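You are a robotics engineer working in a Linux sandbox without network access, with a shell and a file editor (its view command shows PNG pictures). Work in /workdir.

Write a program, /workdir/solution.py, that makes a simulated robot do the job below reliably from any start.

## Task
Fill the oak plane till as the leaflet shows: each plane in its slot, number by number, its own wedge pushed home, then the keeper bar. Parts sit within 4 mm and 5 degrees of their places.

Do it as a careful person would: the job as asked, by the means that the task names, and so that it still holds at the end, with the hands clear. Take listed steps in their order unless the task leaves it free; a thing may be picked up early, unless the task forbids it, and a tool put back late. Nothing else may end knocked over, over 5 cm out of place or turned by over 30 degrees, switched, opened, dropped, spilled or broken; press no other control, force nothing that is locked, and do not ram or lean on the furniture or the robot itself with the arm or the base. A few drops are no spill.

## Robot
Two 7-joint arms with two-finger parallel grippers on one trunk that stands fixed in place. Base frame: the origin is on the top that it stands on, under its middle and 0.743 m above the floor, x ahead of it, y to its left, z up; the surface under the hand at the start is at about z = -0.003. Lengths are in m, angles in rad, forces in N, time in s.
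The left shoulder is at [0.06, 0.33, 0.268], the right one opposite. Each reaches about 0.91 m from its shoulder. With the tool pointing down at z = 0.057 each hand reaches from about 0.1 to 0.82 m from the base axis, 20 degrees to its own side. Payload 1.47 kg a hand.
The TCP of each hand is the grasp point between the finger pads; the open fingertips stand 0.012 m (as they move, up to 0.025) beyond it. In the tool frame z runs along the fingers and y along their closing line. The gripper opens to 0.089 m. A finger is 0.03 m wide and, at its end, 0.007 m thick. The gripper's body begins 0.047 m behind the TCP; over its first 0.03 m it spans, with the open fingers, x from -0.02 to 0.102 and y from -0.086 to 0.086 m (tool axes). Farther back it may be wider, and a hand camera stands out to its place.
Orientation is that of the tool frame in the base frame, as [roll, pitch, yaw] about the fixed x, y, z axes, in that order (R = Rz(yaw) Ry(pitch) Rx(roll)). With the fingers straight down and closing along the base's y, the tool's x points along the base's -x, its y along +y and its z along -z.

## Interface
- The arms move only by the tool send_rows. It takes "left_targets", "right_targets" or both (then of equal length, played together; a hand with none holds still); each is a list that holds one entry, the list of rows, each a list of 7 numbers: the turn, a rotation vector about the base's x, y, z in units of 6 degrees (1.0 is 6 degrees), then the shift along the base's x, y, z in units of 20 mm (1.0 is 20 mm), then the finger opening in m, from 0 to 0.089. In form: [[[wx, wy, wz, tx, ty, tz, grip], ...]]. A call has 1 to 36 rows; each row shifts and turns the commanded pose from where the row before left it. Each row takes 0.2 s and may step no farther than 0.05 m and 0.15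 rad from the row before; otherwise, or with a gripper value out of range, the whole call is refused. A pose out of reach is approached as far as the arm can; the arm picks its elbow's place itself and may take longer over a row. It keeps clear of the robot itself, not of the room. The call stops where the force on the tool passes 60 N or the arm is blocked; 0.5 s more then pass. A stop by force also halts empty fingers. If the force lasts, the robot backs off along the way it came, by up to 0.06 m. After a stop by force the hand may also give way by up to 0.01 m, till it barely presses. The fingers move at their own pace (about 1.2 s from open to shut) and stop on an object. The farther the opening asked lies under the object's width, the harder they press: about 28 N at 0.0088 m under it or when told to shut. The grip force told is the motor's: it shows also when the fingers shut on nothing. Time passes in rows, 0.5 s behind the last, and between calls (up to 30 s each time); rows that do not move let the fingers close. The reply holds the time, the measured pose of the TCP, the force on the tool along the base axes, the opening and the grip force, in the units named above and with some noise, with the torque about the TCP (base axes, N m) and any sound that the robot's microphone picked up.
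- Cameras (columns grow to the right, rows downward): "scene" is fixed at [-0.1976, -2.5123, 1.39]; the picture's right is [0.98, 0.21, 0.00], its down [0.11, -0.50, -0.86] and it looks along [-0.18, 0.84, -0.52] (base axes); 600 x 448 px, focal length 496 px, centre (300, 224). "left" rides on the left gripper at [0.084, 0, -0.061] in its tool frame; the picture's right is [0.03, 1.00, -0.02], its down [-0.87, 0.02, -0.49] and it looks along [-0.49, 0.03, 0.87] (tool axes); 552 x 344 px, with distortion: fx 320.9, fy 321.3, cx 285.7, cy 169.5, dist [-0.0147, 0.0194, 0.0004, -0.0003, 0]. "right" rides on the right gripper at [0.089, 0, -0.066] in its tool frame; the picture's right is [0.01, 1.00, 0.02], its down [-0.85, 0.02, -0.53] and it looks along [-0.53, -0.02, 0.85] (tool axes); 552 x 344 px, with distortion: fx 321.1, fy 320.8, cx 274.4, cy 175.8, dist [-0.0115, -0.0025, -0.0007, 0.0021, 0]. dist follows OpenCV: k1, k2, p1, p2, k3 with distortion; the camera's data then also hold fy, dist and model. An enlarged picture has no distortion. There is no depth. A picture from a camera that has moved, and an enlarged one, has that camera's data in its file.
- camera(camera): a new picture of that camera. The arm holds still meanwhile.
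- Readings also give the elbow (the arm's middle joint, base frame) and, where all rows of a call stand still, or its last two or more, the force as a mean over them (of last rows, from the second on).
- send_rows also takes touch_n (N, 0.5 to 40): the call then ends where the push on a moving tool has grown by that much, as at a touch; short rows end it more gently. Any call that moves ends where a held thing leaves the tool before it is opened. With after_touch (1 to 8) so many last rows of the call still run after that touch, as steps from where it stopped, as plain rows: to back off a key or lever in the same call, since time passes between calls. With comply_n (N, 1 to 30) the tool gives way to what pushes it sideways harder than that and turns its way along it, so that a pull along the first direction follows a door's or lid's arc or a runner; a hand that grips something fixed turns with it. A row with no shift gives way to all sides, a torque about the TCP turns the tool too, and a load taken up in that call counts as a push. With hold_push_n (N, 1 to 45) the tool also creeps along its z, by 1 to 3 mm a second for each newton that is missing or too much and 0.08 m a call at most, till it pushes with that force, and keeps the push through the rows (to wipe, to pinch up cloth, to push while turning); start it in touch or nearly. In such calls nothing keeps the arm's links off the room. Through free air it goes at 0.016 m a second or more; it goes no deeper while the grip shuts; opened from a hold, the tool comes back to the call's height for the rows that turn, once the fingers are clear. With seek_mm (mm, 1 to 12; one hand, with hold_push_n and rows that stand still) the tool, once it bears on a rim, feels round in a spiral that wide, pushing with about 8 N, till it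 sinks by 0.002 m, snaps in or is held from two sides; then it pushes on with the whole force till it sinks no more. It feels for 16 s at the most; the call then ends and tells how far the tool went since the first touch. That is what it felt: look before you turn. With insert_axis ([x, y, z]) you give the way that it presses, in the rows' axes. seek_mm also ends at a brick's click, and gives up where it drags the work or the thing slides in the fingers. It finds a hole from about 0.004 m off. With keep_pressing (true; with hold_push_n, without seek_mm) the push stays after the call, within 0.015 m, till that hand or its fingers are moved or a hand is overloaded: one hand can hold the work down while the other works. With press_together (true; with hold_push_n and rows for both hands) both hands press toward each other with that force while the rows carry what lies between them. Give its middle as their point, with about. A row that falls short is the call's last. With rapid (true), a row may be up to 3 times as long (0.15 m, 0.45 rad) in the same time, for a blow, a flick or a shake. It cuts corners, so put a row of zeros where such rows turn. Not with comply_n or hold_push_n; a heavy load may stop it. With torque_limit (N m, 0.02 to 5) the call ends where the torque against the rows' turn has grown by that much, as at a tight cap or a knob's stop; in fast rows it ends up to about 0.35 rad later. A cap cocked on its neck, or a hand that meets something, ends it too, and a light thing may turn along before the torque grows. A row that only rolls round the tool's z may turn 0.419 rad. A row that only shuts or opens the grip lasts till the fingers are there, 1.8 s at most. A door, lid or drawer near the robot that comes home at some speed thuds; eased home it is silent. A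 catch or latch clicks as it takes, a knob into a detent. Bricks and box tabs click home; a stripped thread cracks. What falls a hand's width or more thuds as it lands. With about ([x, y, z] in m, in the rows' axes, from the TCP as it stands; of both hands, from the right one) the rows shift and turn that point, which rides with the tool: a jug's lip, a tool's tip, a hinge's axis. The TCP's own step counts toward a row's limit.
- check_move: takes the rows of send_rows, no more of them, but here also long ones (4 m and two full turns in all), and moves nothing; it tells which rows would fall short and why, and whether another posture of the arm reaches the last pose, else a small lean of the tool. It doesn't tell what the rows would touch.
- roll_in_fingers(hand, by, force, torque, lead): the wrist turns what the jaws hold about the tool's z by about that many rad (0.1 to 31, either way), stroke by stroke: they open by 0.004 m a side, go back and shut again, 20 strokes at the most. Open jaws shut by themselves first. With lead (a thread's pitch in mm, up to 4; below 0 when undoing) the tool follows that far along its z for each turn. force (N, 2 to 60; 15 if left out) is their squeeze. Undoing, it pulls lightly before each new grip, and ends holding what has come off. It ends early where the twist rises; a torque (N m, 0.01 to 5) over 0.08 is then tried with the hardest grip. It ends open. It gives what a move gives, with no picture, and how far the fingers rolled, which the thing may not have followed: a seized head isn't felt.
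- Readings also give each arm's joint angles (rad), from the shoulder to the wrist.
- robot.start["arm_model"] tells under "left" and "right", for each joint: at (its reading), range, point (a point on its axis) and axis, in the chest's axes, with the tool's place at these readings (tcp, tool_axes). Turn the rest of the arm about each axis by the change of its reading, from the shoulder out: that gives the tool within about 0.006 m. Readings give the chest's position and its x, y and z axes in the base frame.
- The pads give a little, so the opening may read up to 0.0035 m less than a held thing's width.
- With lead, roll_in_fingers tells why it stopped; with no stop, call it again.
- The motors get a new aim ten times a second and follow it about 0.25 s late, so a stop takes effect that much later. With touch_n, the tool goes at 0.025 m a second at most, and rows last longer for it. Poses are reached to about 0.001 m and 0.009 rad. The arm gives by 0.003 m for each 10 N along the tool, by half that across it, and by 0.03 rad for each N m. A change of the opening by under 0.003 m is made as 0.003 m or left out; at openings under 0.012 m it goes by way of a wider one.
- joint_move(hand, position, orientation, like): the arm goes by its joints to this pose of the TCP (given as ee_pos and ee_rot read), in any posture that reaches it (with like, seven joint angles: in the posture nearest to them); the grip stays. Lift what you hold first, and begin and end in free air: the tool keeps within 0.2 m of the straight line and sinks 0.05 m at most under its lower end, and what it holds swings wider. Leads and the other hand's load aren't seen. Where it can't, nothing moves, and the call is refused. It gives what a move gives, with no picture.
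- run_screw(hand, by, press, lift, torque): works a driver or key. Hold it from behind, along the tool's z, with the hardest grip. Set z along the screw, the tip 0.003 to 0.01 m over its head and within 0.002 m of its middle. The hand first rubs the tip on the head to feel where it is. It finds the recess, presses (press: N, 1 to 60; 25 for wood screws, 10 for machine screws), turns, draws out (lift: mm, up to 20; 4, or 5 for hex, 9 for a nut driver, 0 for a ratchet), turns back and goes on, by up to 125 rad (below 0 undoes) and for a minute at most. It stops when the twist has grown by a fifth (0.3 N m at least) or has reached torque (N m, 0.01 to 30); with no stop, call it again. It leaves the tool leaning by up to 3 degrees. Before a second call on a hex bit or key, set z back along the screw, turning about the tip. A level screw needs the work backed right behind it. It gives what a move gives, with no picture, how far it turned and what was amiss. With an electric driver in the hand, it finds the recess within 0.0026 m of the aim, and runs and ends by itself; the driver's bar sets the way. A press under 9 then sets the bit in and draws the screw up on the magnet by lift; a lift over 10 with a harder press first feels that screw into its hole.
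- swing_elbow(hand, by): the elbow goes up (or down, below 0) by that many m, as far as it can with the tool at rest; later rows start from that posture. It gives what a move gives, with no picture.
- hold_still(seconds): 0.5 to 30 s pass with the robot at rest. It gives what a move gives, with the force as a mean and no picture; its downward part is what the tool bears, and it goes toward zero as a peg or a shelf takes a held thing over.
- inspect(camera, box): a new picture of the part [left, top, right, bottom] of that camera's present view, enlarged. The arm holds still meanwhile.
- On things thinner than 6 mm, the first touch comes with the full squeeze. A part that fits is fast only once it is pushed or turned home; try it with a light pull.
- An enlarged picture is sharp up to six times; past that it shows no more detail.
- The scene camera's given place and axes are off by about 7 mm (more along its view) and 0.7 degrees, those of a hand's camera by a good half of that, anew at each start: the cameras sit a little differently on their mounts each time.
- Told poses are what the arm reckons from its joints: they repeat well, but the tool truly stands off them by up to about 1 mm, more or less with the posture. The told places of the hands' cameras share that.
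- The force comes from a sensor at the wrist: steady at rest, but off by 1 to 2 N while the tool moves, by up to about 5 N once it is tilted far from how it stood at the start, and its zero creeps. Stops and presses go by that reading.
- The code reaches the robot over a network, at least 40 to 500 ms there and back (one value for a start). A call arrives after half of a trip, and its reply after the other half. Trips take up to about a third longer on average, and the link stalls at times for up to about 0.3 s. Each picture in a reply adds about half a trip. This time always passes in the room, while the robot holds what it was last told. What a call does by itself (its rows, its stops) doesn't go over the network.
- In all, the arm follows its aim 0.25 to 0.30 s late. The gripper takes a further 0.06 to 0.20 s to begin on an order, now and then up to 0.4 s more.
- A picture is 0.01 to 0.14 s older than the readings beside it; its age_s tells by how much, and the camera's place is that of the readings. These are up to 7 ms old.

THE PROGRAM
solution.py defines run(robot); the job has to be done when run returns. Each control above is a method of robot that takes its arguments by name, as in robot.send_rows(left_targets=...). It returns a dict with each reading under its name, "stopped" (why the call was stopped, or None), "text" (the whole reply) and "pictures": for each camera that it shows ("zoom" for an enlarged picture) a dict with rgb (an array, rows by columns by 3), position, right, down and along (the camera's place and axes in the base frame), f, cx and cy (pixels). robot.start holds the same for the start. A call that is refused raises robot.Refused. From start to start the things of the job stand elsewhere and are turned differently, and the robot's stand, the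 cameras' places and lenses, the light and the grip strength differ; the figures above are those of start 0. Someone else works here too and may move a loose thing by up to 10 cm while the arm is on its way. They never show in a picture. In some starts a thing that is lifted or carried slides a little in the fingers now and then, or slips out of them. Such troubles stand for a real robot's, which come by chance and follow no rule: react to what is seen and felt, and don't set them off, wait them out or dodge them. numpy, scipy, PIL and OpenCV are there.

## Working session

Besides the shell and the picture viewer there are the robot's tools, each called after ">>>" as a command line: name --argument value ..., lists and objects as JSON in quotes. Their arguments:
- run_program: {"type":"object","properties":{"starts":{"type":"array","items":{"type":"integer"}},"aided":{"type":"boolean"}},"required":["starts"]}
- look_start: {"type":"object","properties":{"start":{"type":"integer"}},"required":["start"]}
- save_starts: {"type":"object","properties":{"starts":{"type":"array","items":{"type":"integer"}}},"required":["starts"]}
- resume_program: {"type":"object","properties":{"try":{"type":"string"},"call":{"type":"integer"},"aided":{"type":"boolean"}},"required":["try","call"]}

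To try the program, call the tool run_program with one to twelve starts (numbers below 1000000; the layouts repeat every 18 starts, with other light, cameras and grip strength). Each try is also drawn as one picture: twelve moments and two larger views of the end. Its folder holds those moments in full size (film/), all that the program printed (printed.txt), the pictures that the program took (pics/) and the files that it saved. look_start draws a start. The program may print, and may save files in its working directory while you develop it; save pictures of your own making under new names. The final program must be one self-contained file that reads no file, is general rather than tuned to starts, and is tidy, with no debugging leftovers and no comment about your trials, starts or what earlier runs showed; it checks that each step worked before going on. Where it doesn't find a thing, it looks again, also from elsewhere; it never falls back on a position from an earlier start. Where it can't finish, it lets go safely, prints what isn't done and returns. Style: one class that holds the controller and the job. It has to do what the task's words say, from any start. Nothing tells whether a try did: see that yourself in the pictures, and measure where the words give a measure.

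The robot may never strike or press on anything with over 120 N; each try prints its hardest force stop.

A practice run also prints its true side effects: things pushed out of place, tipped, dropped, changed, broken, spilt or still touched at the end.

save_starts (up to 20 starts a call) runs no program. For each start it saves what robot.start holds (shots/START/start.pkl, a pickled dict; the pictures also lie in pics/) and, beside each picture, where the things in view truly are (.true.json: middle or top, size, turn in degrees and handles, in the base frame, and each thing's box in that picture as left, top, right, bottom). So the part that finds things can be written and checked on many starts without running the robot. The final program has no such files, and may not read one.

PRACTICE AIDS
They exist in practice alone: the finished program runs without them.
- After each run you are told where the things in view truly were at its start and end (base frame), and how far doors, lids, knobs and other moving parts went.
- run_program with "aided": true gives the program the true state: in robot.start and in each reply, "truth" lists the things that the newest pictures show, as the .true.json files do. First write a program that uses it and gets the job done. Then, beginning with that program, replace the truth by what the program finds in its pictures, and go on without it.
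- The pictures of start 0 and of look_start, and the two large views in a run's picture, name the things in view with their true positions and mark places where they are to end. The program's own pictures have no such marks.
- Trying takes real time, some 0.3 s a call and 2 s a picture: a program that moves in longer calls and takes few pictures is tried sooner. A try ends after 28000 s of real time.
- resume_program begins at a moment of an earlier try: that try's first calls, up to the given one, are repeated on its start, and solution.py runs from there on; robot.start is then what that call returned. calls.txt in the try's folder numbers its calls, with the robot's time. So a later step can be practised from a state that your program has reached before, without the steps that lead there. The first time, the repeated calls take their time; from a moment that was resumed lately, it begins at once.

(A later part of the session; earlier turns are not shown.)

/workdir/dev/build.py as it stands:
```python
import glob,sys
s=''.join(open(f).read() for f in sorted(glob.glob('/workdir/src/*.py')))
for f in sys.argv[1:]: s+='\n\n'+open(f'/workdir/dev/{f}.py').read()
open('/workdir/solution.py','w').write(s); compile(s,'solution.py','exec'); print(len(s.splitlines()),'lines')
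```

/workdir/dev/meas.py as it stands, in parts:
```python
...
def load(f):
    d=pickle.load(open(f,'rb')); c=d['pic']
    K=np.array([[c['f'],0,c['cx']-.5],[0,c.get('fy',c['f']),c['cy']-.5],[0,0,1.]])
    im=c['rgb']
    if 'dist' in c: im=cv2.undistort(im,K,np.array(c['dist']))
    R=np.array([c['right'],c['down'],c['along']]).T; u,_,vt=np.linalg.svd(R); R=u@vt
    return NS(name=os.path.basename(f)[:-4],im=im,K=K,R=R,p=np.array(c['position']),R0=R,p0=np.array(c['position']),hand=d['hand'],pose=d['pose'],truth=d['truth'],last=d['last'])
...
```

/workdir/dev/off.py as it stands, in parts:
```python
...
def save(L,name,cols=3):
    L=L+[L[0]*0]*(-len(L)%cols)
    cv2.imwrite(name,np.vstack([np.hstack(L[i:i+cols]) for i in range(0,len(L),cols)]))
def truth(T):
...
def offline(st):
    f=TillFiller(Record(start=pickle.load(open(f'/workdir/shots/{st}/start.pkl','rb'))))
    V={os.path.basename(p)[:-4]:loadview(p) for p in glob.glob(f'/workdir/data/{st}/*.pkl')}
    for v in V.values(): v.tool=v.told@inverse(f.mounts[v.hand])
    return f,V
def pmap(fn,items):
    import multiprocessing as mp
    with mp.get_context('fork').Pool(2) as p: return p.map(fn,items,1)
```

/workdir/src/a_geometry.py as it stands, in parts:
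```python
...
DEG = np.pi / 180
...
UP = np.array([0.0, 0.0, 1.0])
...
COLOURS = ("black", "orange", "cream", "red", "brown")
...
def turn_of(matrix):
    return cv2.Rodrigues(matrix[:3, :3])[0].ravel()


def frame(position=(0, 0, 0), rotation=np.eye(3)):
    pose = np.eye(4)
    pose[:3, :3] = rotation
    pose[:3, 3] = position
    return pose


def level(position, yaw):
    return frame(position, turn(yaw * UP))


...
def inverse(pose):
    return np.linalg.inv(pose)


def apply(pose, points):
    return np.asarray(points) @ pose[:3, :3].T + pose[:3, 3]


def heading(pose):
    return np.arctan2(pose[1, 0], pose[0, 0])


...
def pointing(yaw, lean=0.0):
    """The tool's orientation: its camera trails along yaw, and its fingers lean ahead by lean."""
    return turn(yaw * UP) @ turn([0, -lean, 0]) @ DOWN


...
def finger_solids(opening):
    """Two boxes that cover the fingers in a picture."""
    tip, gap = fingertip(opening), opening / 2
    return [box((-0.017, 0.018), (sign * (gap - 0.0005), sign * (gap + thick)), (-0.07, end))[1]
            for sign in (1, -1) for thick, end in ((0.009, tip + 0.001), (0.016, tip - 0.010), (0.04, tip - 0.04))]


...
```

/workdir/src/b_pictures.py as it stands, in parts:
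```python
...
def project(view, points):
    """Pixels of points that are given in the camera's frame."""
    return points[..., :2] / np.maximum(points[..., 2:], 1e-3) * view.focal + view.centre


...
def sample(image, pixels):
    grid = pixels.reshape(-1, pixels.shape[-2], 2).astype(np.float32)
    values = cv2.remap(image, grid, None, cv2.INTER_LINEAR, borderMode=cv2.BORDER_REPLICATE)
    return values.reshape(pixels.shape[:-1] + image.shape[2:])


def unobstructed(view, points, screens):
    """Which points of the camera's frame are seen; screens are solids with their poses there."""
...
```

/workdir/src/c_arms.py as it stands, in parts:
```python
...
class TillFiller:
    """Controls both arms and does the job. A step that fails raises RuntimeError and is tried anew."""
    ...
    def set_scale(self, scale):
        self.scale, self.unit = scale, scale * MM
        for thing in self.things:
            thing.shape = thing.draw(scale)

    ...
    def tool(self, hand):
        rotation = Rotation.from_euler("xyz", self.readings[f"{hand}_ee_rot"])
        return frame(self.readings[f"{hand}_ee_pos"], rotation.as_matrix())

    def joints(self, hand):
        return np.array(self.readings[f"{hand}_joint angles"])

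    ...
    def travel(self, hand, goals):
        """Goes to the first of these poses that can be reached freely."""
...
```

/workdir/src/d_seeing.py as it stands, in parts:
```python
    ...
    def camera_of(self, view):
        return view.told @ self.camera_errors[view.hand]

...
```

>>> run_program --starts '[1]' --aided true

```text
start 1: the program ran to its end; ended at 128 s after 96 calls; force stops 0; side effects: none; picture: runs/008_start1/film.png
truly, at the start (base frame, m): black plane middle [0.257, 0.421, 0.025], turned 174.0 degrees; black wedge middle [0.341, -0.109, 0.012], turned 172.0 degrees; orange plane middle [0.289, 0.268, 0.025], turned 176.0 degrees; orange wedge middle [0.323, -0.234, 0.012], turned 172.0 degrees; cream plane middle [0.252, 0.485, 0.025], turned 5.0 degrees; cream wedge middle [0.329, -0.192, 0.012], turned 172.0 degrees; red plane middle [0.348, 0.579, 0.025], turned -5.0 degrees; red wedge middle [0.317, -0.275, 0.012], turned 172.0 degrees; brown plane middle [0.284, 0.344, 0.025], turned -171.0 degrees; brown wedge middle [0.335, -0.151, 0.012], turned 172.0 degrees; keeper bar middle [0.282, -0.402, -0.001], turned 136.0 degrees; leaflet middle [0.588, 0.021, 0.125], turned -100.0 degrees; oak plane till middle [0.34, 0.072, 0.046], turned -94.0 degrees; wedge rest middle [0.327, -0.192, 0.0], turned -98.0 degrees
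truly, at the end (base frame, m): black plane middle [0.257, 0.421, 0.025], turned 174.0 degrees; black wedge middle [0.341, -0.109, 0.012], turned 172.0 degrees; orange plane middle [0.289, 0.268, 0.025], turned 176.0 degrees; orange wedge middle [0.323, -0.234, 0.012], turned 172.0 degrees; cream plane middle [0.252, 0.485, 0.025], turned 5.0 degrees; cream wedge middle [0.329, -0.192, 0.012], turned 172.0 degrees; red plane middle [0.348, 0.579, 0.025], turned -5.0 degrees; red wedge middle [0.317, -0.275, 0.012], turned 172.0 degrees; brown plane middle [0.284, 0.344, 0.025], turned -171.0 degrees; brown wedge middle [0.335, -0.151, 0.012], turned 172.0 degrees; keeper bar middle [0.408, 0.069, 0.085], turned 86.0 degrees; oak plane till middle [0.34, 0.072, 0.046], turned -94.0 degrees; leaflet middle [0.588, 0.021, 0.125], turned -100.0 degrees; wedge rest middle [0.327, -0.192, 0.0], turned -98.0 degrees
truly, parts that move: flat brown box inner wall turns from 90 (shut) to 0 (open) degrees: -0 at the start, -0 to -0 on the way, -0 at the end; flat brown box wall top turns from 90 (shut) to 0 (open) degrees: -0 at the start, -0 to -0 on the way, -0 at the end
0.  -180. ]
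#84 113s r follow<travel<insert 4  [ 319.6 -438.7  146.7] [180.   -0.1 -44.3] F [-0.3, -0.3, -0.8] M [0.01, -0.07, 0.01] g 22.8 28 
      TRUE keeper bar [0.282, -0.402, 0.125] 136.0 0 [0.118, 0.132] was [0.282, -0.401, 0.035] 136.0
#85 117s r follow<travel<insert 17  [404.   17.6 146. ] [-179.9    0.   -93.9] F [0.1, -0.1, -0.5] M [-0.01, 0.01, 0.01] g 22.8 28 
      TRUE keeper bar [0.407, 0.071, 0.125] 86.0 0 [0.118, 0.131] was [0.282, -0.402, 0.125] 136.0
   fit f0086_keeper_bar measure_in_hand<insert<run share 0.77 of 38 at [407.2  70.  117.5  -0.1   0.   86.3] change [ 0.  -0.  -1.1 -0.   0.1  0.1]
   fit f0087_till measure<insert<run share 0.75 of 175 at [340.4  72.1  -6.5   0.    0.   -3.6] change [ 1.  -1.1  0.1  0.   0.   0. ]
#88 118s r glide<settle_at<insert 1  [404.5  15.5 141.7] [-180.     0.1  -93.4] F [0.3, -0.4, -0.6] M [0.03, 0.05, 0.01] g 22.8 28 
      TRUE keeper bar [0.407, 0.069, 0.12] 87.0 0 [0.113, 0.127] was [0.407, 0.071, 0.124] 86.0
#89 119s r glide<settle_at<insert 1  [404.5  15.1 140. ] [-180.     0.2  -93.5] F [-0.2, -0.4, -0.6] M [0.03, -0.03, 0.01] g 22.8 28 
      TRUE keeper bar [0.408, 0.068, 0.118] 87.0 0 [0.111, 0.126] was [0.407, 0.069, 0.12] 87.0
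#90 120s r glide<settle_at<insert 1  [404.6  16.2 140.7] [180.    0.1 -94. ] F [-0.1, 0.0, -0.7] M [-0.03, -0.01, 0.01] g 22.8 28 
#91 121s r glide<insert<run 2 {'touch_n': 6} [404.7  15.5 124.1] [179.9   0.  -93.5] F [-0.4, -0.3, -0.7] M [0.01, -0.05, 0.01] g 22.8 28 
      TRUE keeper bar [0.408, 0.069, 0.103] 87.0 0 [0.096, 0.109] was [0.408, 0.069, 0.119] 86.0
#92 123s r glide<insert<run 2 {'touch_n': 8} [404.9  15.5 106.2] [180.    0.2 -93.6] F [-0.1, -0.4, -0.6] M [0.01, -0.01, 0.02] g 22.8 28 stopped in row 2 (right hand): the force on the tool changed by as much as was asked; the commanded pose now lies on the row's line, as far along as the tool got
      TRUE keeper bar [0.408, 0.069, 0.085] 86.0 0 [0.078, 0.091] was [0.408, 0.069, 0.103] 87.0
#93 124s r set_fingers<insert<run 1  [404.9  15.5 106.1] [180.    0.2 -93.5] F [-0.2, -0.2, 0.0] M [0.04, -0.03, 0.01] g 31.3 0 
#94 126s r glide<insert<run 6  [404.4  15.3 177.2] [180.    0.2 -93.5] F [0.1, -0.6, -0.3] M [0.09, 0.02, 0.01] g 31.3 0 
#95 128s r set_fingers<insert<run 1  [405.   15.6 176.3] [180.    0.2 -93.5] F [0.1, -0.2, -0.3] M [0.04, 0.01, 0.01] g 88.8 0 
   fit f0096_keeper_bar measure<insert<run share 0.80 of 54 at [408.1  67.   77.7  -0.   -0.1  86.5] change [-0.8 -0.1  0.1  0.  -0.   0. ]
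```

```bash
cd /workdir && cut -c1-330 runs/008_start1/printed.txt | head -90
```

```text
#6 5s r follow<travel<run 17  [363.2  -6.8 351.1] [-179.9  -24.3   90.1] F [0.1, -1.2, 0.1] M [0.15, 0.0, 0.0] g 88.8 0 
#7 6s r follow<travel<run 3  [362.   -7.2 324.5] [-179.9  -24.2   89.7] F [-0.6, -1.1, 0.2] M [0.13, -0.09, -0.03] g 88.8 0 
#10 9s r follow<travel<run 7  [ 361.5 -208.1  324.4] [179.9 -24.1  90.2] F [-0.4, -0.8, 0.0] M [0.11, -0.06, -0.02] g 88.8 0 
#13 11s r follow<travel<run 7  [ 362.8 -417.6  324.2] [179.9 -24.1  90.2] F [-0.2, -1.3, 0.1] M [0.18, -0.05, -0.01] g 88.8 0 
#16 15s l follow<travel<run 17  [339.  355.3 351.1] [-179.9  -28.4   90. ] F [-0.1, -0.3, 0.2] M [0.01, 0.0, 0.0] g 88.8 0 
#17 17s l follow<travel<run 3  [337.9 354.4 327.9] [-179.9  -28.4   90.1] F [-0.1, -0.2, 0.4] M [-0.01, 0.0, 0.0] g 88.8 0 
#20 18s r follow<travel<park 3  [ 362.7 -416.7  359.7] [179.9 -24.   90.2] F [0.3, -1.3, -0.1] M [0.18, 0.02, 0.01] g 88.8 0 
#21 20s r follow<travel<park 6  [ 280.4 -427.8  360.1] [-179.9   -0.1   89.8] F [0.2, 0.4, 0.2] M [-0.04, 0.02, 0.0] g 88.8 0 
#23 23s l follow<travel<run 10  [338.8  26.3 328.3] [179.9 -28.4  89.7] F [0.0, -0.3, 0.2] M [0.02, 0.02, 0.01] g 88.8 0 
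#24 24s l follow<travel<run 3  [338.2  27.3 309.6] [-179.9  -28.1   90.1] F [-0.1, -0.4, 0.0] M [0.04, 0.0, 0.0] g 88.8 0 
#27 29s l follow<travel<run 19  [294.3  73.  310. ] [179.6 -28.6   0.3] F [0.0, -0.5, 0.1] M [0.04, 0.02, 0.04] g 88.8 0 
#28 30s l follow<travel<run 4  [294.8  73.6 249.8] [-179.8  -28.1   -0.4] F [0.0, -0.2, 0.1] M [0.02, 0.02, 0.02] g 88.8 0 
#31 32s l follow<travel<run 3  [294.3  73.8 290.9] [-179.9  -28.1   -0.3] F [-0.1, -0.3, -0.2] M [0.01, -0.01, 0.03] g 88.8 0 
#32 36s l follow<travel<run 19  [342.4 118.  289.7] [179.9 -28.2 -89.8] F [-0.1, -0.1, 0.1] M [0.02, -0.02, 0.01] g 88.8 0 
#35 38s l follow<travel<park 4  [342.  117.1 360.4] [179.9 -28.2 -89.7] F [0.0, -0.1, 0.0] M [0.01, 0.0, -0.01] g 88.8 0 
#36 44s l follow<travel<park 28  [279.5 573.4 360.6] [-180.    -0.3   89.9] F [-0.1, -0.2, 0.2] M [0.02, -0.02, 0.0] g 88.8 0 
#38 48s r follow<travel<run 12  [342.   14.1 360. ] [179.9 -24.2  90. ] F [-0.4, -1.1, 0.2] M [0.13, -0.08, -0.02] g 88.8 0 
#39 49s r follow<travel<run 3  [342.8  14.4 316.3] [179.8 -24.3  89.9] F [-0.3, -1.2, 0.2] M [0.15, -0.06, -0.01] g 88.8 0 
#42 53s r follow<travel<run 18  [281.6  70.6 316.3] [179.9 -24.2   0.2] F [0.5, -0.3, 0.1] M [0.04, 0.07, 0.03] g 88.8 0 
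#43 55s r follow<travel<run 4  [283.1  69.8 256.1] [-179.7  -24.1    0. ] F [0.5, -0.3, 0.2] M [0.04, 0.08, 0.03] g 88.8 0 
#46 56s r follow<travel<run 3  [282.9  69.6 296.9] [-179.6  -24.1    0. ] F [0.5, 0.0, 0.0] M [0.0, 0.07, 0.01] g 88.8 0 
#47 60s r follow<travel<run 18  [336.7 128.7 296.2] [179.7 -24.6 -89.9] F [0.0, 0.8, -0.2] M [-0.11, 0.02, 0.01] g 88.8 0 
cal 0.5514579038291407 0.9937587896323766 0.001364749366528222 [array([ 1.4, -0. , -3.8, -0.3,  0.3, -0.3]), array([-2.3,  2. , -2.5,  0. ,  0. , -0.2])] [-0.5  1.3 -0.   0.   0.   0.4] [(347, 552, 3), (347, 552, 3), (347, 552, 3), (347, 552, 3), (347, 552, 3), (347, 552, 3)]
===== black plane
FAILED the right arm has no free way
#50 62s l set_fingers<run<<module> 1  [279.5 573.  360.4] [-179.9   -0.3   89.8] F [0.0, -0.2, 0.1] M [0.01, -0.01, 0.0] g 88.8 0 
#51 65s l glide<run<<module> 9  [279.9 572.2 460. ] [-179.9   -0.3   89.8] F [0.0, -0.2, -0.1] M [0.03, -0.01, -0.01] g 88.8 0 
===== orange plane
FAILED the right arm has no free way
#54 66s l set_fingers<run<<module> 1  [279.7 572.4 460. ] [-179.9   -0.3   89.8] F [0.0, -0.4, -0.1] M [0.05, 0.0, 0.0] g 88.8 0 
#55 69s l glide<run<<module> 9  [279.6 573.  560.5] [-180.    -0.3   89.8] F [-0.1, -0.2, 0.0] M [0.03, -0.01, 0.0] g 88.8 0 
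===== cream plane
FAILED the right arm has no free way
#58 70s l set_fingers<run<<module> 1  [279.6 572.9 560.3] [-179.9   -0.3   89.8] F [-0.1, -0.3, 0.0] M [0.04, -0.01, 0.0] g 88.8 0 
#59 72s l glide<run<<module> 9  [280.  573.  619.7] [180.   -0.4  89.7] F [-0.4, -0.3, 0.1] M [0.03, -0.05, 0.0] g 88.8 0 
===== red plane
FAILED the right arm has no free way
#62 73s l set_fingers<run<<module> 1  [280.  573.1 619.2] [-179.9   -0.2   89.7] F [-0.2, 0.0, 0.0] M [0.0, -0.03, 0.0] g 88.8 0 
#63 74s l glide<run<<module> 9  [280.  573.1 619.2] [-179.9   -0.2   89.7] F [-0.3, -0.2, -0.1] M [0.02, -0.04, 0.0] g 88.8 0 
===== brown plane
FAILED the right arm has no free way
#66 76s l set_fingers<run<<module> 1  [280.  573.2 619.2] [-179.9   -0.2   89.7] F [-0.3, 0.0, -0.2] M [0.0, -0.04, 0.0] g 88.8 0 
#67 76s l glide<run<<module> 9  [280.  573.2 619.2] [-179.9   -0.2   89.7] F [-0.3, -0.2, 0.0] M [0.03, -0.04, 0.0] g 88.8 0 
===== black wedge
#70 78s l follow<travel<park 3  [279.9 573.  619.3] [-180.    -0.2   89.7] F [-0.2, -0.3, 0.1] M [0.04, -0.02, 0.0] g 88.8 0 
#71 80s l follow<travel<park 8  [278.9 573.  360. ] [-180.     0.    90.3] F [-0.1, -0.2, 0.0] M [0.02, -0.01, 0.0] g 88.8 0 
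FAILED no way to hold the black wedge
FAILED no way to hold the black wedge
===== orange wedge
FAILED no way to hold the orange wedge
FAILED no way to hold the orange wedge
===== cream wedge
FAILED no way to hold the cream wedge
FAILED no way to hold the cream wedge
===== red wedge
FAILED no way to hold the red wedge
FAILED no way to hold the red wedge
===== brown wedge
FAILED no way to hold the brown wedge
FAILED no way to hold the brown wedge
===== keeper bar
#73 100s r follow<pick<run 15  [ 320.5 -438.3  296.4] [-179.8    0.1  -44.3] F [0.0, -0.3, 0.1] M [0.05, 0.0, 0.01] g 88.8 0 
#74 102s r follow<pick<run 8  [ 318.9 -438.1   56.9] [179.8   0.1 -43.8] F [-0.1, -0.5, 0.2] M [0.07, -0.05, 0.01] g 88.8 0 
   fit f0075_keeper_bar measure<pick<run share 0.90 of 49 at [ 282.1 -402.5   -7.     0.     0.   135.7] change [-0.4  0.3 -0.4  0.   0.  -0.3]
#76 104s r set_fingers<pick<run 1  [ 318.8 -438.1   57.2] [-180.     0.   -43.8] F [0.1, -0.3, -0.1] M [0.05, 0.02, 0.01] g 34.7 0 
#77 105s r glide<settle_at<pick 2  [ 319.3 -439.4   41.5] [180.    0.  -44.3] F [-0.2, -0.1, 0.0] M [0.01, -0.03, 0.01] g 34.7 0 
#78 106s r glide<settle_at<pick 1  [ 319.5 -438.3   42.4] [180.    0.  -44.3] F [0.1, -0.4, 0.2] M [0.06, 0.02, 0.01] g 34.7 0 
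#79 107s r glide<settle_at<pick 1  [ 319.5 -439.5   41.4] [180.    0.  -44.3] F [0.1, -0.4, 0.1] M [0.06, 0.01, 0.01] g 34.7 0 
#80 109s r glide<pick<run 2 {'touch_n': 6} [ 319.5 -438.8   20.2] [180.    0.  -44.3] F [0.0, 0.0, -0.3] M [0.0, -0.01, 0.01] g 34.7 0 
#81 110s r set_fingers<pick<run 1  [ 319.6 -438.9   20.5] [180.    0.  -44.3] F [-0.2, -0.2, 0.6] M [0.2, 0.13, 0.02] g 22.8 28 
#82 112s r glide<pick<run 4  [ 319.8 -438.3   56.7] [180.   -0.1 -44.3] F [0.0, -0.5, -0.8] M [0.06, -0.03, 0.01] g 22.8 28 
      TRUE keeper bar [0.282, -0.401, 0.035] 136.0 0 [0.028, 0.042] was [0.282, -0.402, -0.001] 136.0
cpu 0.10961339000000336 in hand [ -52.3   -0.2   27.5  180.     0.  -180. ]
#84 113s r follow<travel<insert 4  [ 319.6 -438.7  146.7] [180.   -0.1 -44.3] F [-0.3, -0.3, -0.8] M [0.01, -0.07, 0.01] g 22.8 28 
      TRUE keeper bar [0.282, -0.402, 0.125] 136.0 0 [0.118, 0.132] was [0.282, -0.401, 0.035] 136.0
#85 117s r follow<travel<insert 17  [404.   17.6 146. ] [-179.9    0.   -93.9] F [0.1, -0.1, -0.5] M [-0.01, 0.01, 0.01] g 22.8 28 
      TRUE keeper bar [0.407, 0.071, 0.125] 86.0 0 [0.118, 0.131] was [0.282, -0.402, 0.125] 136.0
   fit f0086_keeper_bar measure_in_hand<insert<run share 0.77 of 38 at [407.2  70.  117.5  -0.1   0.   86.3] change [ 0.  -0.  -1.1 -0.   0.1  0.1]
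   fit f0087_till measure<insert<run share 0.75 of 175 at [340.4  72.1  -6.5   0.    0.   -3.6] change [ 1.  -1.1  0.1  0.   0.   0. ]
#88 118s r glide<settle_at<insert 1  [404.5  15.5 141.7] [-180.     0.1  -93.4] F [0.3, -0.4, -0.6] M [0.03, 0.05, 0.01] g 22.8 28 
      TRUE keeper bar [0.407, 0.069, 0.12] 87.0 0 [0.113, 0.127] was [0.407, 0.071, 0.124] 86.0
#89 119s r glide<settle_at<insert 1  [404.5  15.1 140. ] [-180.     0.2  -93.5] F [-0.2, -0.4, -0.6] M [0.03, -0.03, 0.01] g 22.8 28 
      TRUE keeper bar [0.408, 0.068, 0.118] 87.0 0 [0.111, 0.126] was [0.407, 0.069, 0.12] 87.0
#90 120s r glide<settle_at<insert 1  [404.6  16.2 140.7] [180.    0.1 -94. ] F [-0.1, 0.0, -0.7] M [-0.03, -0.01, 0.01] g 22.8 28 
#91 121s r glide<insert<run 2 {'touch_n': 6} [404.7  15.5 124.1] [179.9   0.  -93.5] F [-0.4, -0.3, -0.7] M [0.01, -0.05, 0.01] g 22.8 28 
      TRUE keeper bar [0.408, 0.069, 0.103] 87.0 0 [0.096, 0.109] was [0.408, 0.069, 0.119] 86.0
#92 123s r glide<insert<run 2 {'touch_n': 8} [404.9  15.5 106.2] [180.    0.2 -93.6] F [-0.1, -0.4, -0.6] M [0.01, -0.01, 0.02] g 22.8 28 stopped in row 2 (right hand): the force on the tool changed by as much as was asked; the commanded pose now lies on the row's line, as far along as the tool got
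      TRUE keeper bar [0.408, 0.069, 0.085] 86.0 0 [0.078, 0.091] was [0.408, 0.069, 0.103] 87.0
#93 124s r set_fingers<insert<run 1  [404.9  15.5 106.1] [180.    0.2 -93.5] F [-0.2, -0.2, 0.0] M [0.04, -0.03, 0.01] g 31.3 0 
#94 126s r glide<insert<run 6  [404.4  15.3 177.2] [180.    0.2 -93.5] F [0.1, -0.6, -0.3] M [0.09, 0.02, 0.01] g 31.3 0 
```

```bash
cd /workdir && cat > dev/noise.py <<'E'
def run(robot):
    f=TillFiller(robot); h='right'; f.walls=[]
    f.travel(h,[frame([.3,.05,.2],pointing(np.pi))]); T0=f.tool(h); q0=f.joints(h)
    def go(tag,rows,**k):
        f.readings=robot.send_rows(right_targets=[[[float(v) for v in r]+[.089] for r in rows]],**k) if rows else robot.hold_still(seconds=k['s'])
        T=f.tool(h); print(tag,'%.1f'%f.readings['clock'],(T-T0)[:3,3]*1e3,turn_of(T[:3,:3]@T0[:3,:3].T)*1e3,((f.joints(h)-q0)*1e3).round().astype(int))
    for i in range(4): go('zero',[[0]*6])
    for i in range(3): go('hold',None,s=1.)
    for i in range(14): go('y+%.1f'%(.2*i+.2),[[0,0,0,0,.01,0]])
    for i in range(14): go('y+%.1f'%(2.6-.2*i),[[0,0,0,0,-.01,0]])
    for i in range(8): go('z-%d'%(2*i+2),[[0,0,0,0,0,-.1]])
    for i in range(6): go('tz-%d'%(5*i+21),[[0,0,0,0,0,-.25]],touch_n=4)
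    for i in range(4): go('sz+%d'%(5*i-41),[[0,0,0,0,0,.25]]+[[0]*6]*5)
    for i in range(8): go('yaw+%d'%(2*i+2),[[0,0,.002/(6*DEG),0,0,0]])
    print(f.readings['text'])
    for b in([250,0,300,344],[0,100,552,160],[250,150,280,170]):
        p=robot.inspect(camera=h,box=b)['pictures']['zoom']; print(b,p['rgb'].shape,p['f'],p['cx'],p['cy'])
E
python3 dev/build.py log noise
```

```text
1057 lines
```

>>> run_program --starts '[1]' --aided true

```text
start 1: the program ran to its end; ended at 66 s after 67 calls; force stops 0; side effects: none; picture: runs/009_start1/film.png
truly, at the start (base frame, m): black plane middle [0.257, 0.421, 0.025], turned 174.0 degrees; black wedge middle [0.341, -0.109, 0.012], turned 172.0 degrees; orange plane middle [0.289, 0.268, 0.025], turned 176.0 degrees; orange wedge middle [0.323, -0.234, 0.012], turned 172.0 degrees; cream plane middle [0.252, 0.485, 0.025], turned 5.0 degrees; cream wedge middle [0.329, -0.192, 0.012], turned 172.0 degrees; red plane middle [0.348, 0.579, 0.025], turned -5.0 degrees; red wedge middle [0.317, -0.275, 0.012], turned 172.0 degrees; brown plane middle [0.284, 0.344, 0.025], turned -171.0 degrees; brown wedge middle [0.335, -0.151, 0.012], turned 172.0 degrees; keeper bar middle [0.282, -0.402, -0.001], turned 136.0 degrees; leaflet middle [0.588, 0.021, 0.125], turned -100.0 degrees; oak plane till middle [0.34, 0.072, 0.046], turned -94.0 degrees; wedge rest middle [0.327, -0.192, 0.0], turned -98.0 degrees
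truly, at the end (base frame, m): black plane middle [0.257, 0.421, 0.025], turned 174.0 degrees; black wedge middle [0.341, -0.109, 0.012], turned 172.0 degrees; orange plane middle [0.289, 0.268, 0.025], turned 176.0 degrees; orange wedge middle [0.323, -0.234, 0.012], turned 172.0 degrees; cream plane middle [0.252, 0.485, 0.025], turned 5.0 degrees; cream wedge middle [0.329, -0.192, 0.012], turned 172.0 degrees; red plane middle [0.348, 0.579, 0.025], turned -5.0 degrees; red wedge middle [0.317, -0.275, 0.012], turned 172.0 degrees; brown plane middle [0.284, 0.344, 0.025], turned -171.0 degrees; brown wedge middle [0.335, -0.151, 0.012], turned 172.0 degrees; keeper bar middle [0.282, -0.402, -0.001], turned 136.0 degrees; oak plane till middle [0.34, 0.072, 0.046], turned -94.0 degrees; leaflet middle [0.588, 0.021, 0.125], turned -100.0 degrees; wedge rest middle [0.327, -0.192, 0.0], turned -98.0 degrees
 -4 -37   3]
z-14 45.3 [  0.6   0.7 -14.2] [ 2. -0. -0.] [ -2  20   2  23  -6 -42   3]
z-16 46.1 [  0.3   0.4 -15.3] [ 2. -2.  0.] [ -2  20   2  24  -6 -45   3]
tz-21 47.0 [  0.5   0.7 -20.8] [ 2. -0. -0.] [ -2  28   4  31  -9 -61   7]
tz-26 47.8 [ -0.2   0.4 -26.2] [ 2. -2.  0.] [ -2  34   4  44 -11 -77   8]
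tz-31 48.6 [  0.3   0.4 -30.8] [ 2. -0. -0.] [ -2  42   4  49 -12 -91  10]
tz-36 49.5 [  0.5   0.4 -35.5] [ 2. -2.  0.] [  -2   49    5   56  -16 -105   12]
tz-41 50.3 [  0.4   0.7 -40.7] [ 2. -0. -0.] [  -2   58    5   61  -18 -119   14]
tz-46 51.1 [  0.7   0.6 -45.9] [ 2. -0. -0.] [  -3   67    5   70  -21 -134   15]
sz+-41 53.0 [  0.4   0.3 -40.8] [ 2. -0. -0.] [  -3   56    5   63  -18 -119   14]
sz+-36 54.9 [  0.4   0.4 -35.6] [ 2. -2.  0.] [  -3   49    5   56  -16 -105   12]
sz+-31 56.7 [  0.1   0.1 -30.7] [ 2. -0. -0.] [ -3  40   7  49 -12 -91   8]
sz+-26 58.5 [  0.4   0.4 -26.2] [ 2. -2.  0.] [ -5  35   7  42 -11 -77   8]
yaw+2 59.3 [  0.4   0.4 -26.2] [ 2. -2.  0.] [ -5  35   7  42 -11 -77   8]
yaw+4 60.2 [  0.4   0.4 -26.2] [ 2. -2.  9.] [ -5  35   7  42 -11 -77  -2]
yaw+6 61.0 [  0.4   0.4 -26.2] [ 2. -2.  9.] [ -5  35   7  42 -11 -77   0]
yaw+8 61.9 [  0.4   0.4 -26.2] [ 2. -2.  9.] [ -5  35   7  42 -11 -77   0]
yaw+10 62.7 [  0.4   0.4 -26.2] [ 2. -2.  9.] [ -5  35   7  42 -11 -77   0]
yaw+12 63.5 [  0.4   0.4 -26.3] [ 2. -2. 18.] [ -5  35   7  42 -11 -77 -11]
yaw+14 64.4 [  0.4   0.4 -26.3] [ 2. -2. 18.] [ -5  35   7  42 -11 -77  -9]
yaw+16 65.2 [  0.4   0.4 -26.3] [ 2. -2. 18.] [ -5  35   7  42 -11 -77  -9]
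clock: 65.2
left_ee_pos: [0.3747, 0.5233, 0.3513]
left_ee_rot: [-3.14, -0.002, 3.138]
left_contact_force: [0.0, 0.0, -0.1]
left_wrist_torque: [0.0, -0.01, 0.0]
left_gripper_width: 0.0888
left_grip_force: 0.1
left_joint angles: [-0.567, -0.363, 0.014, 2.049, 0.005, 1.459, 2.581]
left_elbow: [0.0141, 0.3001, 0.5611]
right_ee_pos: [0.2999, 0.05, 0.1732]
right_ee_rot: [3.14, -0.002, 0.016]
right_contact_force: [0.2, -0.1, 0.0]
right_wrist_torque: [0.01, 0.03, 0.0]
right_gripper_width: 0.0888
right_grip_force: 0.0
right_joint angles: [0.735, -0.002, 0.274, 2.208, -0.002, 0.937, 0.995]
right_elbow: [0.0879, -0.286, 0.5612]
right joints allow a turn about the tool's z of: [1.92, -4.014]
chest position: [-0.0, -0.0, 0.2681]
chest axes: [[1.0, 0.0, 0.0], [0.0, 1.0, 0.0], [0.0, 0.0, 1.0]]
[250, 0, 300, 344] (347, 552, 3) 267.3 271.9 177.7
[0, 100, 552, 160] (347, 552, 3) 265.2 270.4 178.3
[250, 150, 280, 170] (347, 552, 3) 4122.2 370.3 427.4
```

```bash
cd /workdir && head -45 $(ls -d runs/* | tail -1)/printed.txt
```

```text
zero 8.4 [0.  0.  0.5] [ 2. -2.  0.] [ 0 -1  0  0  1 -2  0]
zero 9.3 [0.  0.  0.4] [ 2. -2.  0.] [ 0 -1  0  0  1 -2  0]
zero 10.1 [0.  0.  0.4] [ 2. -2.  0.] [ 0 -1  0  0  0 -2  0]
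zero 10.9 [0.  0.  0.4] [ 2. -2.  0.] [ 0 -1  0  0  0 -2  0]
hold 12.6 [0.  0.  0.4] [ 2. -2.  0.] [ 0 -1  0  0  1 -2  0]
hold 14.2 [0.  0.  0.4] [ 2. -2.  0.] [ 0 -1  0  0  1 -2  0]
hold 15.8 [0.  0.  0.4] [ 2. -2.  0.] [ 0 -1  0  0  0 -2  0]
y+0.2 16.7 [0.  0.  0.4] [ 2. -2.  0.] [ 0 -1  0  0  1 -2  0]
y+0.4 17.5 [-0.1  1.4  0.2] [ 2. -0. -0.] [ 0  2  0 -4  0  0  1]
y+0.6 18.3 [0.  1.4 0.3] [ 2. -2.  0.] [ 0  2  0 -4  0  0  1]
y+0.8 19.2 [0.  1.4 0.3] [ 2. -2.  0.] [ 0  2  0 -4  0  0  1]
y+1.0 20.0 [0.  1.4 0.3] [ 2. -2.  0.] [ 0  2  0 -4  0  0  1]
y+1.2 20.9 [0.  1.4 0.3] [ 2. -2.  0.] [ 0  2  0 -4  0  0  1]
y+1.4 21.7 [-0.2  2.2  0.3] [ 2. -0. -0.] [ 0  6  2 -7 -2  0  3]
y+1.6 22.6 [-0.1  2.2  0.4] [ 2. -2.  0.] [ 0  6  2 -5 -2  0  3]
y+1.8 23.4 [-0.1  2.2  0.3] [ 2. -2.  0.] [ 0  6  2 -5 -2  0  3]
y+2.0 24.2 [-0.1  2.2  0.3] [ 2. -2.  0.] [ 0  6  2 -5 -2  0  3]
y+2.2 25.1 [-0.1  2.2  0.3] [ 2. -2.  0.] [ 0  6  2 -5 -2  0  3]
y+2.4 25.9 [-0.1  3.3  0.2] [ 2. -2.  0.] [ 2  7  2 -9 -2  0  5]
y+2.6 26.7 [0.  3.3 0.2] [ 2. -2.  0.] [ 2  7  2 -9 -2  0  5]
y+2.8 27.6 [0.  3.3 0.2] [ 2. -2.  0.] [ 2  7  2 -9 -2  0  5]
y+2.6 28.4 [0.  3.3 0.2] [ 2. -2.  0.] [ 2  7  2 -9 -2  0  5]
y+2.4 29.3 [0.  3.3 0.2] [ 2. -2.  0.] [ 2  7  2 -9 -2  0  5]
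y+2.2 30.1 [0.  3.3 0.2] [ 2. -2.  0.] [ 2  7  2 -9 -2  0  5]
y+2.0 30.9 [0.1 2.2 0.3] [ 2. -2.  0.] [ 0  6  2 -5  0 -2  3]
y+1.8 31.8 [0.1 2.3 0.3] [ 2. -2.  0.] [ 0  6  2 -5 -2  0  3]
y+1.6 32.6 [0.  2.3 0.3] [ 2. -2.  0.] [ 0  6  2 -5 -2  0  3]
y+1.4 33.4 [0.1 2.3 0.3] [ 2. -2.  0.] [ 0  6  2 -5 -2  0  3]
y+1.2 34.5 [0.1 2.3 0.3] [ 2. -2.  0.] [ 0  6  2 -5 -2  0  3]
y+1.0 35.3 [0.  1.1 0.4] [ 2. -2.  0.] [ 0  2  0 -2  0 -2  1]
y+0.8 36.1 [-0.1  1.2  0.4] [ 2. -2.  0.] [ 0  2  0 -2  0 -2  1]
y+0.6 36.9 [-0.1  1.2  0.4] [ 2. -2.  0.] [ 0  2  0 -2  0 -2  1]
y+0.4 37.8 [-0.1  1.2  0.4] [ 2. -2.  0.] [ 0  2  0 -2  0 -2  1]
y+0.2 38.6 [-0.1  1.2  0.4] [ 2. -2.  0.] [ 0  2  0 -2  0 -2  1]
y+0.0 39.5 [0.1 0.2 0.3] [ 2. -2.  0.] [-2 -1  0  0  1 -2  0]
z-2 40.3 [ 0.   0.  -2.1] [ 2. -0. -0.] [-2  2  0  3  0 -9  0]
z-4 41.1 [-0.1  0.4 -4.2] [ 2. -0. -0.] [ -2   4   0   9   0 -14   0]
z-6 42.0 [ 0.1  0.2 -6.4] [ 2. -0. -0.] [ -2   9   2  10  -2 -19   1]
z-8 42.8 [ 0.   0.1 -7.5] [ 2. -0. -0.] [ -2   9   2  14  -2 -23   1]
z-10 43.6 [ 0.2  0.3 -9.8] [ 2. -0. -0.] [ -2  13   2  16  -4 -30   1]
z-12 44.5 [  0.2   0.3 -12. ] [ 2. -2.  0.] [ -2  16   2  21  -4 -37   3]
z-14 45.3 [  0.6   0.7 -14.2] [ 2. -0. -0.] [ -2  20   2  23  -6 -42   3]
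z-16 46.1 [  0.3   0.4 -15.3] [ 2. -2.  0.] [ -2  20   2  24  -6 -45   3]
tz-21 47.0 [  0.5   0.7 -20.8] [ 2. -0. -0.] [ -2  28   4  31  -9 -61   7]
tz-26 47.8 [ -0.2   0.4 -26.2] [ 2. -2.  0.] [ -2  34   4  44 -11 -77   8]
```

```bash
cd /workdir
cat > src/e_finding.py <<'E'

    # ------------------------------------------------------------ finding

    def seen_at(self, view, points, screens):
        """The colours that a view shows at points of the base frame, and which of them it sees."""
        local = apply(inverse(self.camera_of(view)), points)
        seen = unobstructed(view, local.reshape(-1, 3), screens).reshape(points.shape[:-1])
        return sample(view.image, project(view, local)), seen

    def find_wall(self, views, bearings):
        """The upright plane over the line where the green mat ends, in one of these directions."""
        along, out = np.meshgrid(np.arange(-0.7, 0.7, 0.02), np.arange(0.4, 1.0, 0.002), indexing="ij")
        kernel = np.r_[np.full(10, 0.1), np.full(10, -0.1)][None]
        best = (-1, None)
        for bearing in bearings:
            pose = level([0, 0, self.top], bearing)
            points, score = apply(pose, np.dstack([out, along, 0 * out])), 0
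            for view in views:
                fingers = [(finger_solids(view.opening)[1::3], inverse(self.mounts[view.hand]))]
                colours, seen = self.seen_at(view, points, fingers)
                step = cv2.filter2D(np.log(colours + 10) @ [-0.5, 1, -0.5], -1, kernel)
                score += (step.clip(-0.1, 0.1) * cv2.erode(seen.astype(np.uint8), np.ones((1, 24)))).sum(0)
            if score.max() > best[0]:
                best = (score.max(), -np.r_[pose[:3, 0], out[0, score.argmax()]])
        return best
E
cat >> dev/off.py <<'E'
def calibrated(st):
    f,V=offline(st); c=pickle.load(open('/workdir/dev/cal18.pkl','rb'))[st]; s,z0,P=truth(V['r4'].truth)
    f.camera_errors=c['errors']; f.set_scale(s); f.top=z0
    return f,V,P
E
cat > dev/t10.py <<'E'
from off import *
def one(st):
    f,V,P=calibrated(st); t=time.time()
    a=f.find_wall([V[n] for n in('ls','l0','l3') if n in V],np.arange(75,105,1.)*DEG)
    b0=np.arctan2(-a[1][1],-a[1][0])
    b=f.find_wall([V[n] for n in('ls','l0','l3','rs','r2','r3') if n in V],b0-np.pi/2+np.arange(-2,2.1,1)*DEG)
    print(st,'left %.1f  %.1f deg %.3f'%(a[0],b0/DEG,-a[1][3]),' front %.1f %.1f %.3f'%(b[0],np.arctan2(-b[1][1],-b[1][0])/DEG,-b[1][3]),'start hand to wall %.3f'%(f.tool('left')[:3,3]@a[1][:3]-a[1][3]),'nearest plane centre %.3f'%min(P[c+' plane'][:3,3]@a[1][:3]-a[1][3] for c in COLOURS if c+' plane' in P),'till yaw %.0f'%(heading(P['till'])/DEG),'till-wall %.3f %.3f'%(P['till'][:3,3]@a[1][:3]-a[1][3],P['till'][:3,3]@b[1][:3]-b[1][3]),'%.1fs'%(time.time()-t))
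    L=[]
    for n in('ls','l3' if 'l3' in V else 'l0'):
        v=V[n]; im=v.image[...,::-1].astype(np.uint8).copy()
        for w in(a[1],b[1]):
            pts=w[:3]*w[3]+np.cross(UP,w[:3])*np.arange(-1,1,.02)[:,None]+f.top*UP; c=apply(inverse(f.camera_of(v)),pts)
            for p in project(v,c[c[:,2]>.05]): cv2.circle(im,tuple(p.astype(int)),2,(0,0,255),-1)
        L.append(cv2.resize(im[::-1,::-1],None,fx=.5,fy=.5,interpolation=cv2.INTER_AREA))
    return [a[1],b[1]],L
R=pmap(one,range(18)); pickle.dump([r[0] for r in R],open('dev/walls.pkl','wb')); save(sum([r[1] for r in R],[]),'pics/m1.png',6)
E
python3 dev/t10.py | sort -n
```

```text
0 left 6.5  91.0 deg 0.692  front 3.1 2.0 0.510 start hand to wall 0.086 nearest plane centre 0.150 till yaw 2 till-wall 0.619 0.156 0.4s
1 left 5.7  86.0 deg 0.714  front 5.6 -3.0 0.744 start hand to wall 0.166 nearest plane centre 0.112 till yaw -4 till-wall 0.618 0.408 0.5s
2 left 3.4  98.0 deg 0.642  front 4.4 6.0 0.744 start hand to wall 0.166 nearest plane centre 0.109 till yaw 6 till-wall 0.615 0.417 0.4s
3 left 9.6  88.0 deg 0.682  front 3.6 -3.0 0.742 start hand to wall 0.158 nearest plane centre 0.125 till yaw -2 till-wall 0.628 0.411 0.5s
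4 left 3.6  84.0 deg 0.578  front 5.2 -5.0 0.736 start hand to wall 0.033 nearest plane centre -0.124 till yaw -5 till-wall 0.359 0.409 0.5s
5 left 10.1  92.0 deg 0.612  front 12.0 3.0 0.722 start hand to wall 0.105 nearest plane centre 0.124 till yaw 3 till-wall 0.616 0.413 0.5s
6 left 5.2  90.0 deg 0.538  front 9.7 0.0 0.726 start hand to wall 0.169 nearest plane centre 0.098 till yaw 1 till-wall 0.621 0.410 0.3s
7 left 4.2  89.0 deg 0.706  front 4.2 -3.0 0.534 start hand to wall 0.190 nearest plane centre 0.090 till yaw 0 till-wall 0.614 0.189 0.5s
8 left 2.8  90.0 deg 0.640  front 6.2 1.0 0.736 start hand to wall 0.207 nearest plane centre 0.126 till yaw 1 till-wall 0.620 0.412 0.3s
9 left 6.9  90.0 deg 0.638  front 9.0 0.0 0.738 start hand to wall 0.112 nearest plane centre 0.161 till yaw 0 till-wall 0.616 0.409 0.5s
10 left 6.9  96.0 deg 0.586  front 2.3 4.0 0.532 start hand to wall 0.123 nearest plane centre 0.107 till yaw 6 till-wall 0.619 0.171 0.5s
11 left 1.7  94.0 deg 0.634  front 4.1 3.0 0.692 start hand to wall 0.216 nearest plane centre 0.128 till yaw 3 till-wall 0.608 0.403 0.4s
12 left 2.0  88.0 deg 0.758  front 8.4 -1.0 0.734 start hand to wall 0.297 nearest plane centre 0.089 till yaw -2 till-wall 0.622 0.412 0.4s
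13 left 5.7  85.0 deg 0.636  front 7.6 -4.0 0.748 start hand to wall 0.155 nearest plane centre 0.109 till yaw -5 till-wall 0.621 0.413 0.4s
14 left 3.7  97.0 deg 0.624  front 4.2 7.0 0.768 start hand to wall 0.166 nearest plane centre 0.098 till yaw 6 till-wall 0.616 0.417 0.5s
15 left 5.2  94.0 deg 0.618  front 6.0 5.0 0.734 start hand to wall 0.136 nearest plane centre 0.105 till yaw 5 till-wall 0.621 0.406 0.5s
16 left 3.5  80.0 deg 0.638  front 1.3 -11.0 0.670 start hand to wall -0.093 nearest plane centre -0.147 till yaw 7 till-wall 0.348 0.411 0.6s
17 left 6.1  84.0 deg 0.652  front 6.7 -5.0 0.698 start hand to wall 0.129 nearest plane centre 0.132 till yaw -6 till-wall 0.620 0.410 0.4s
```

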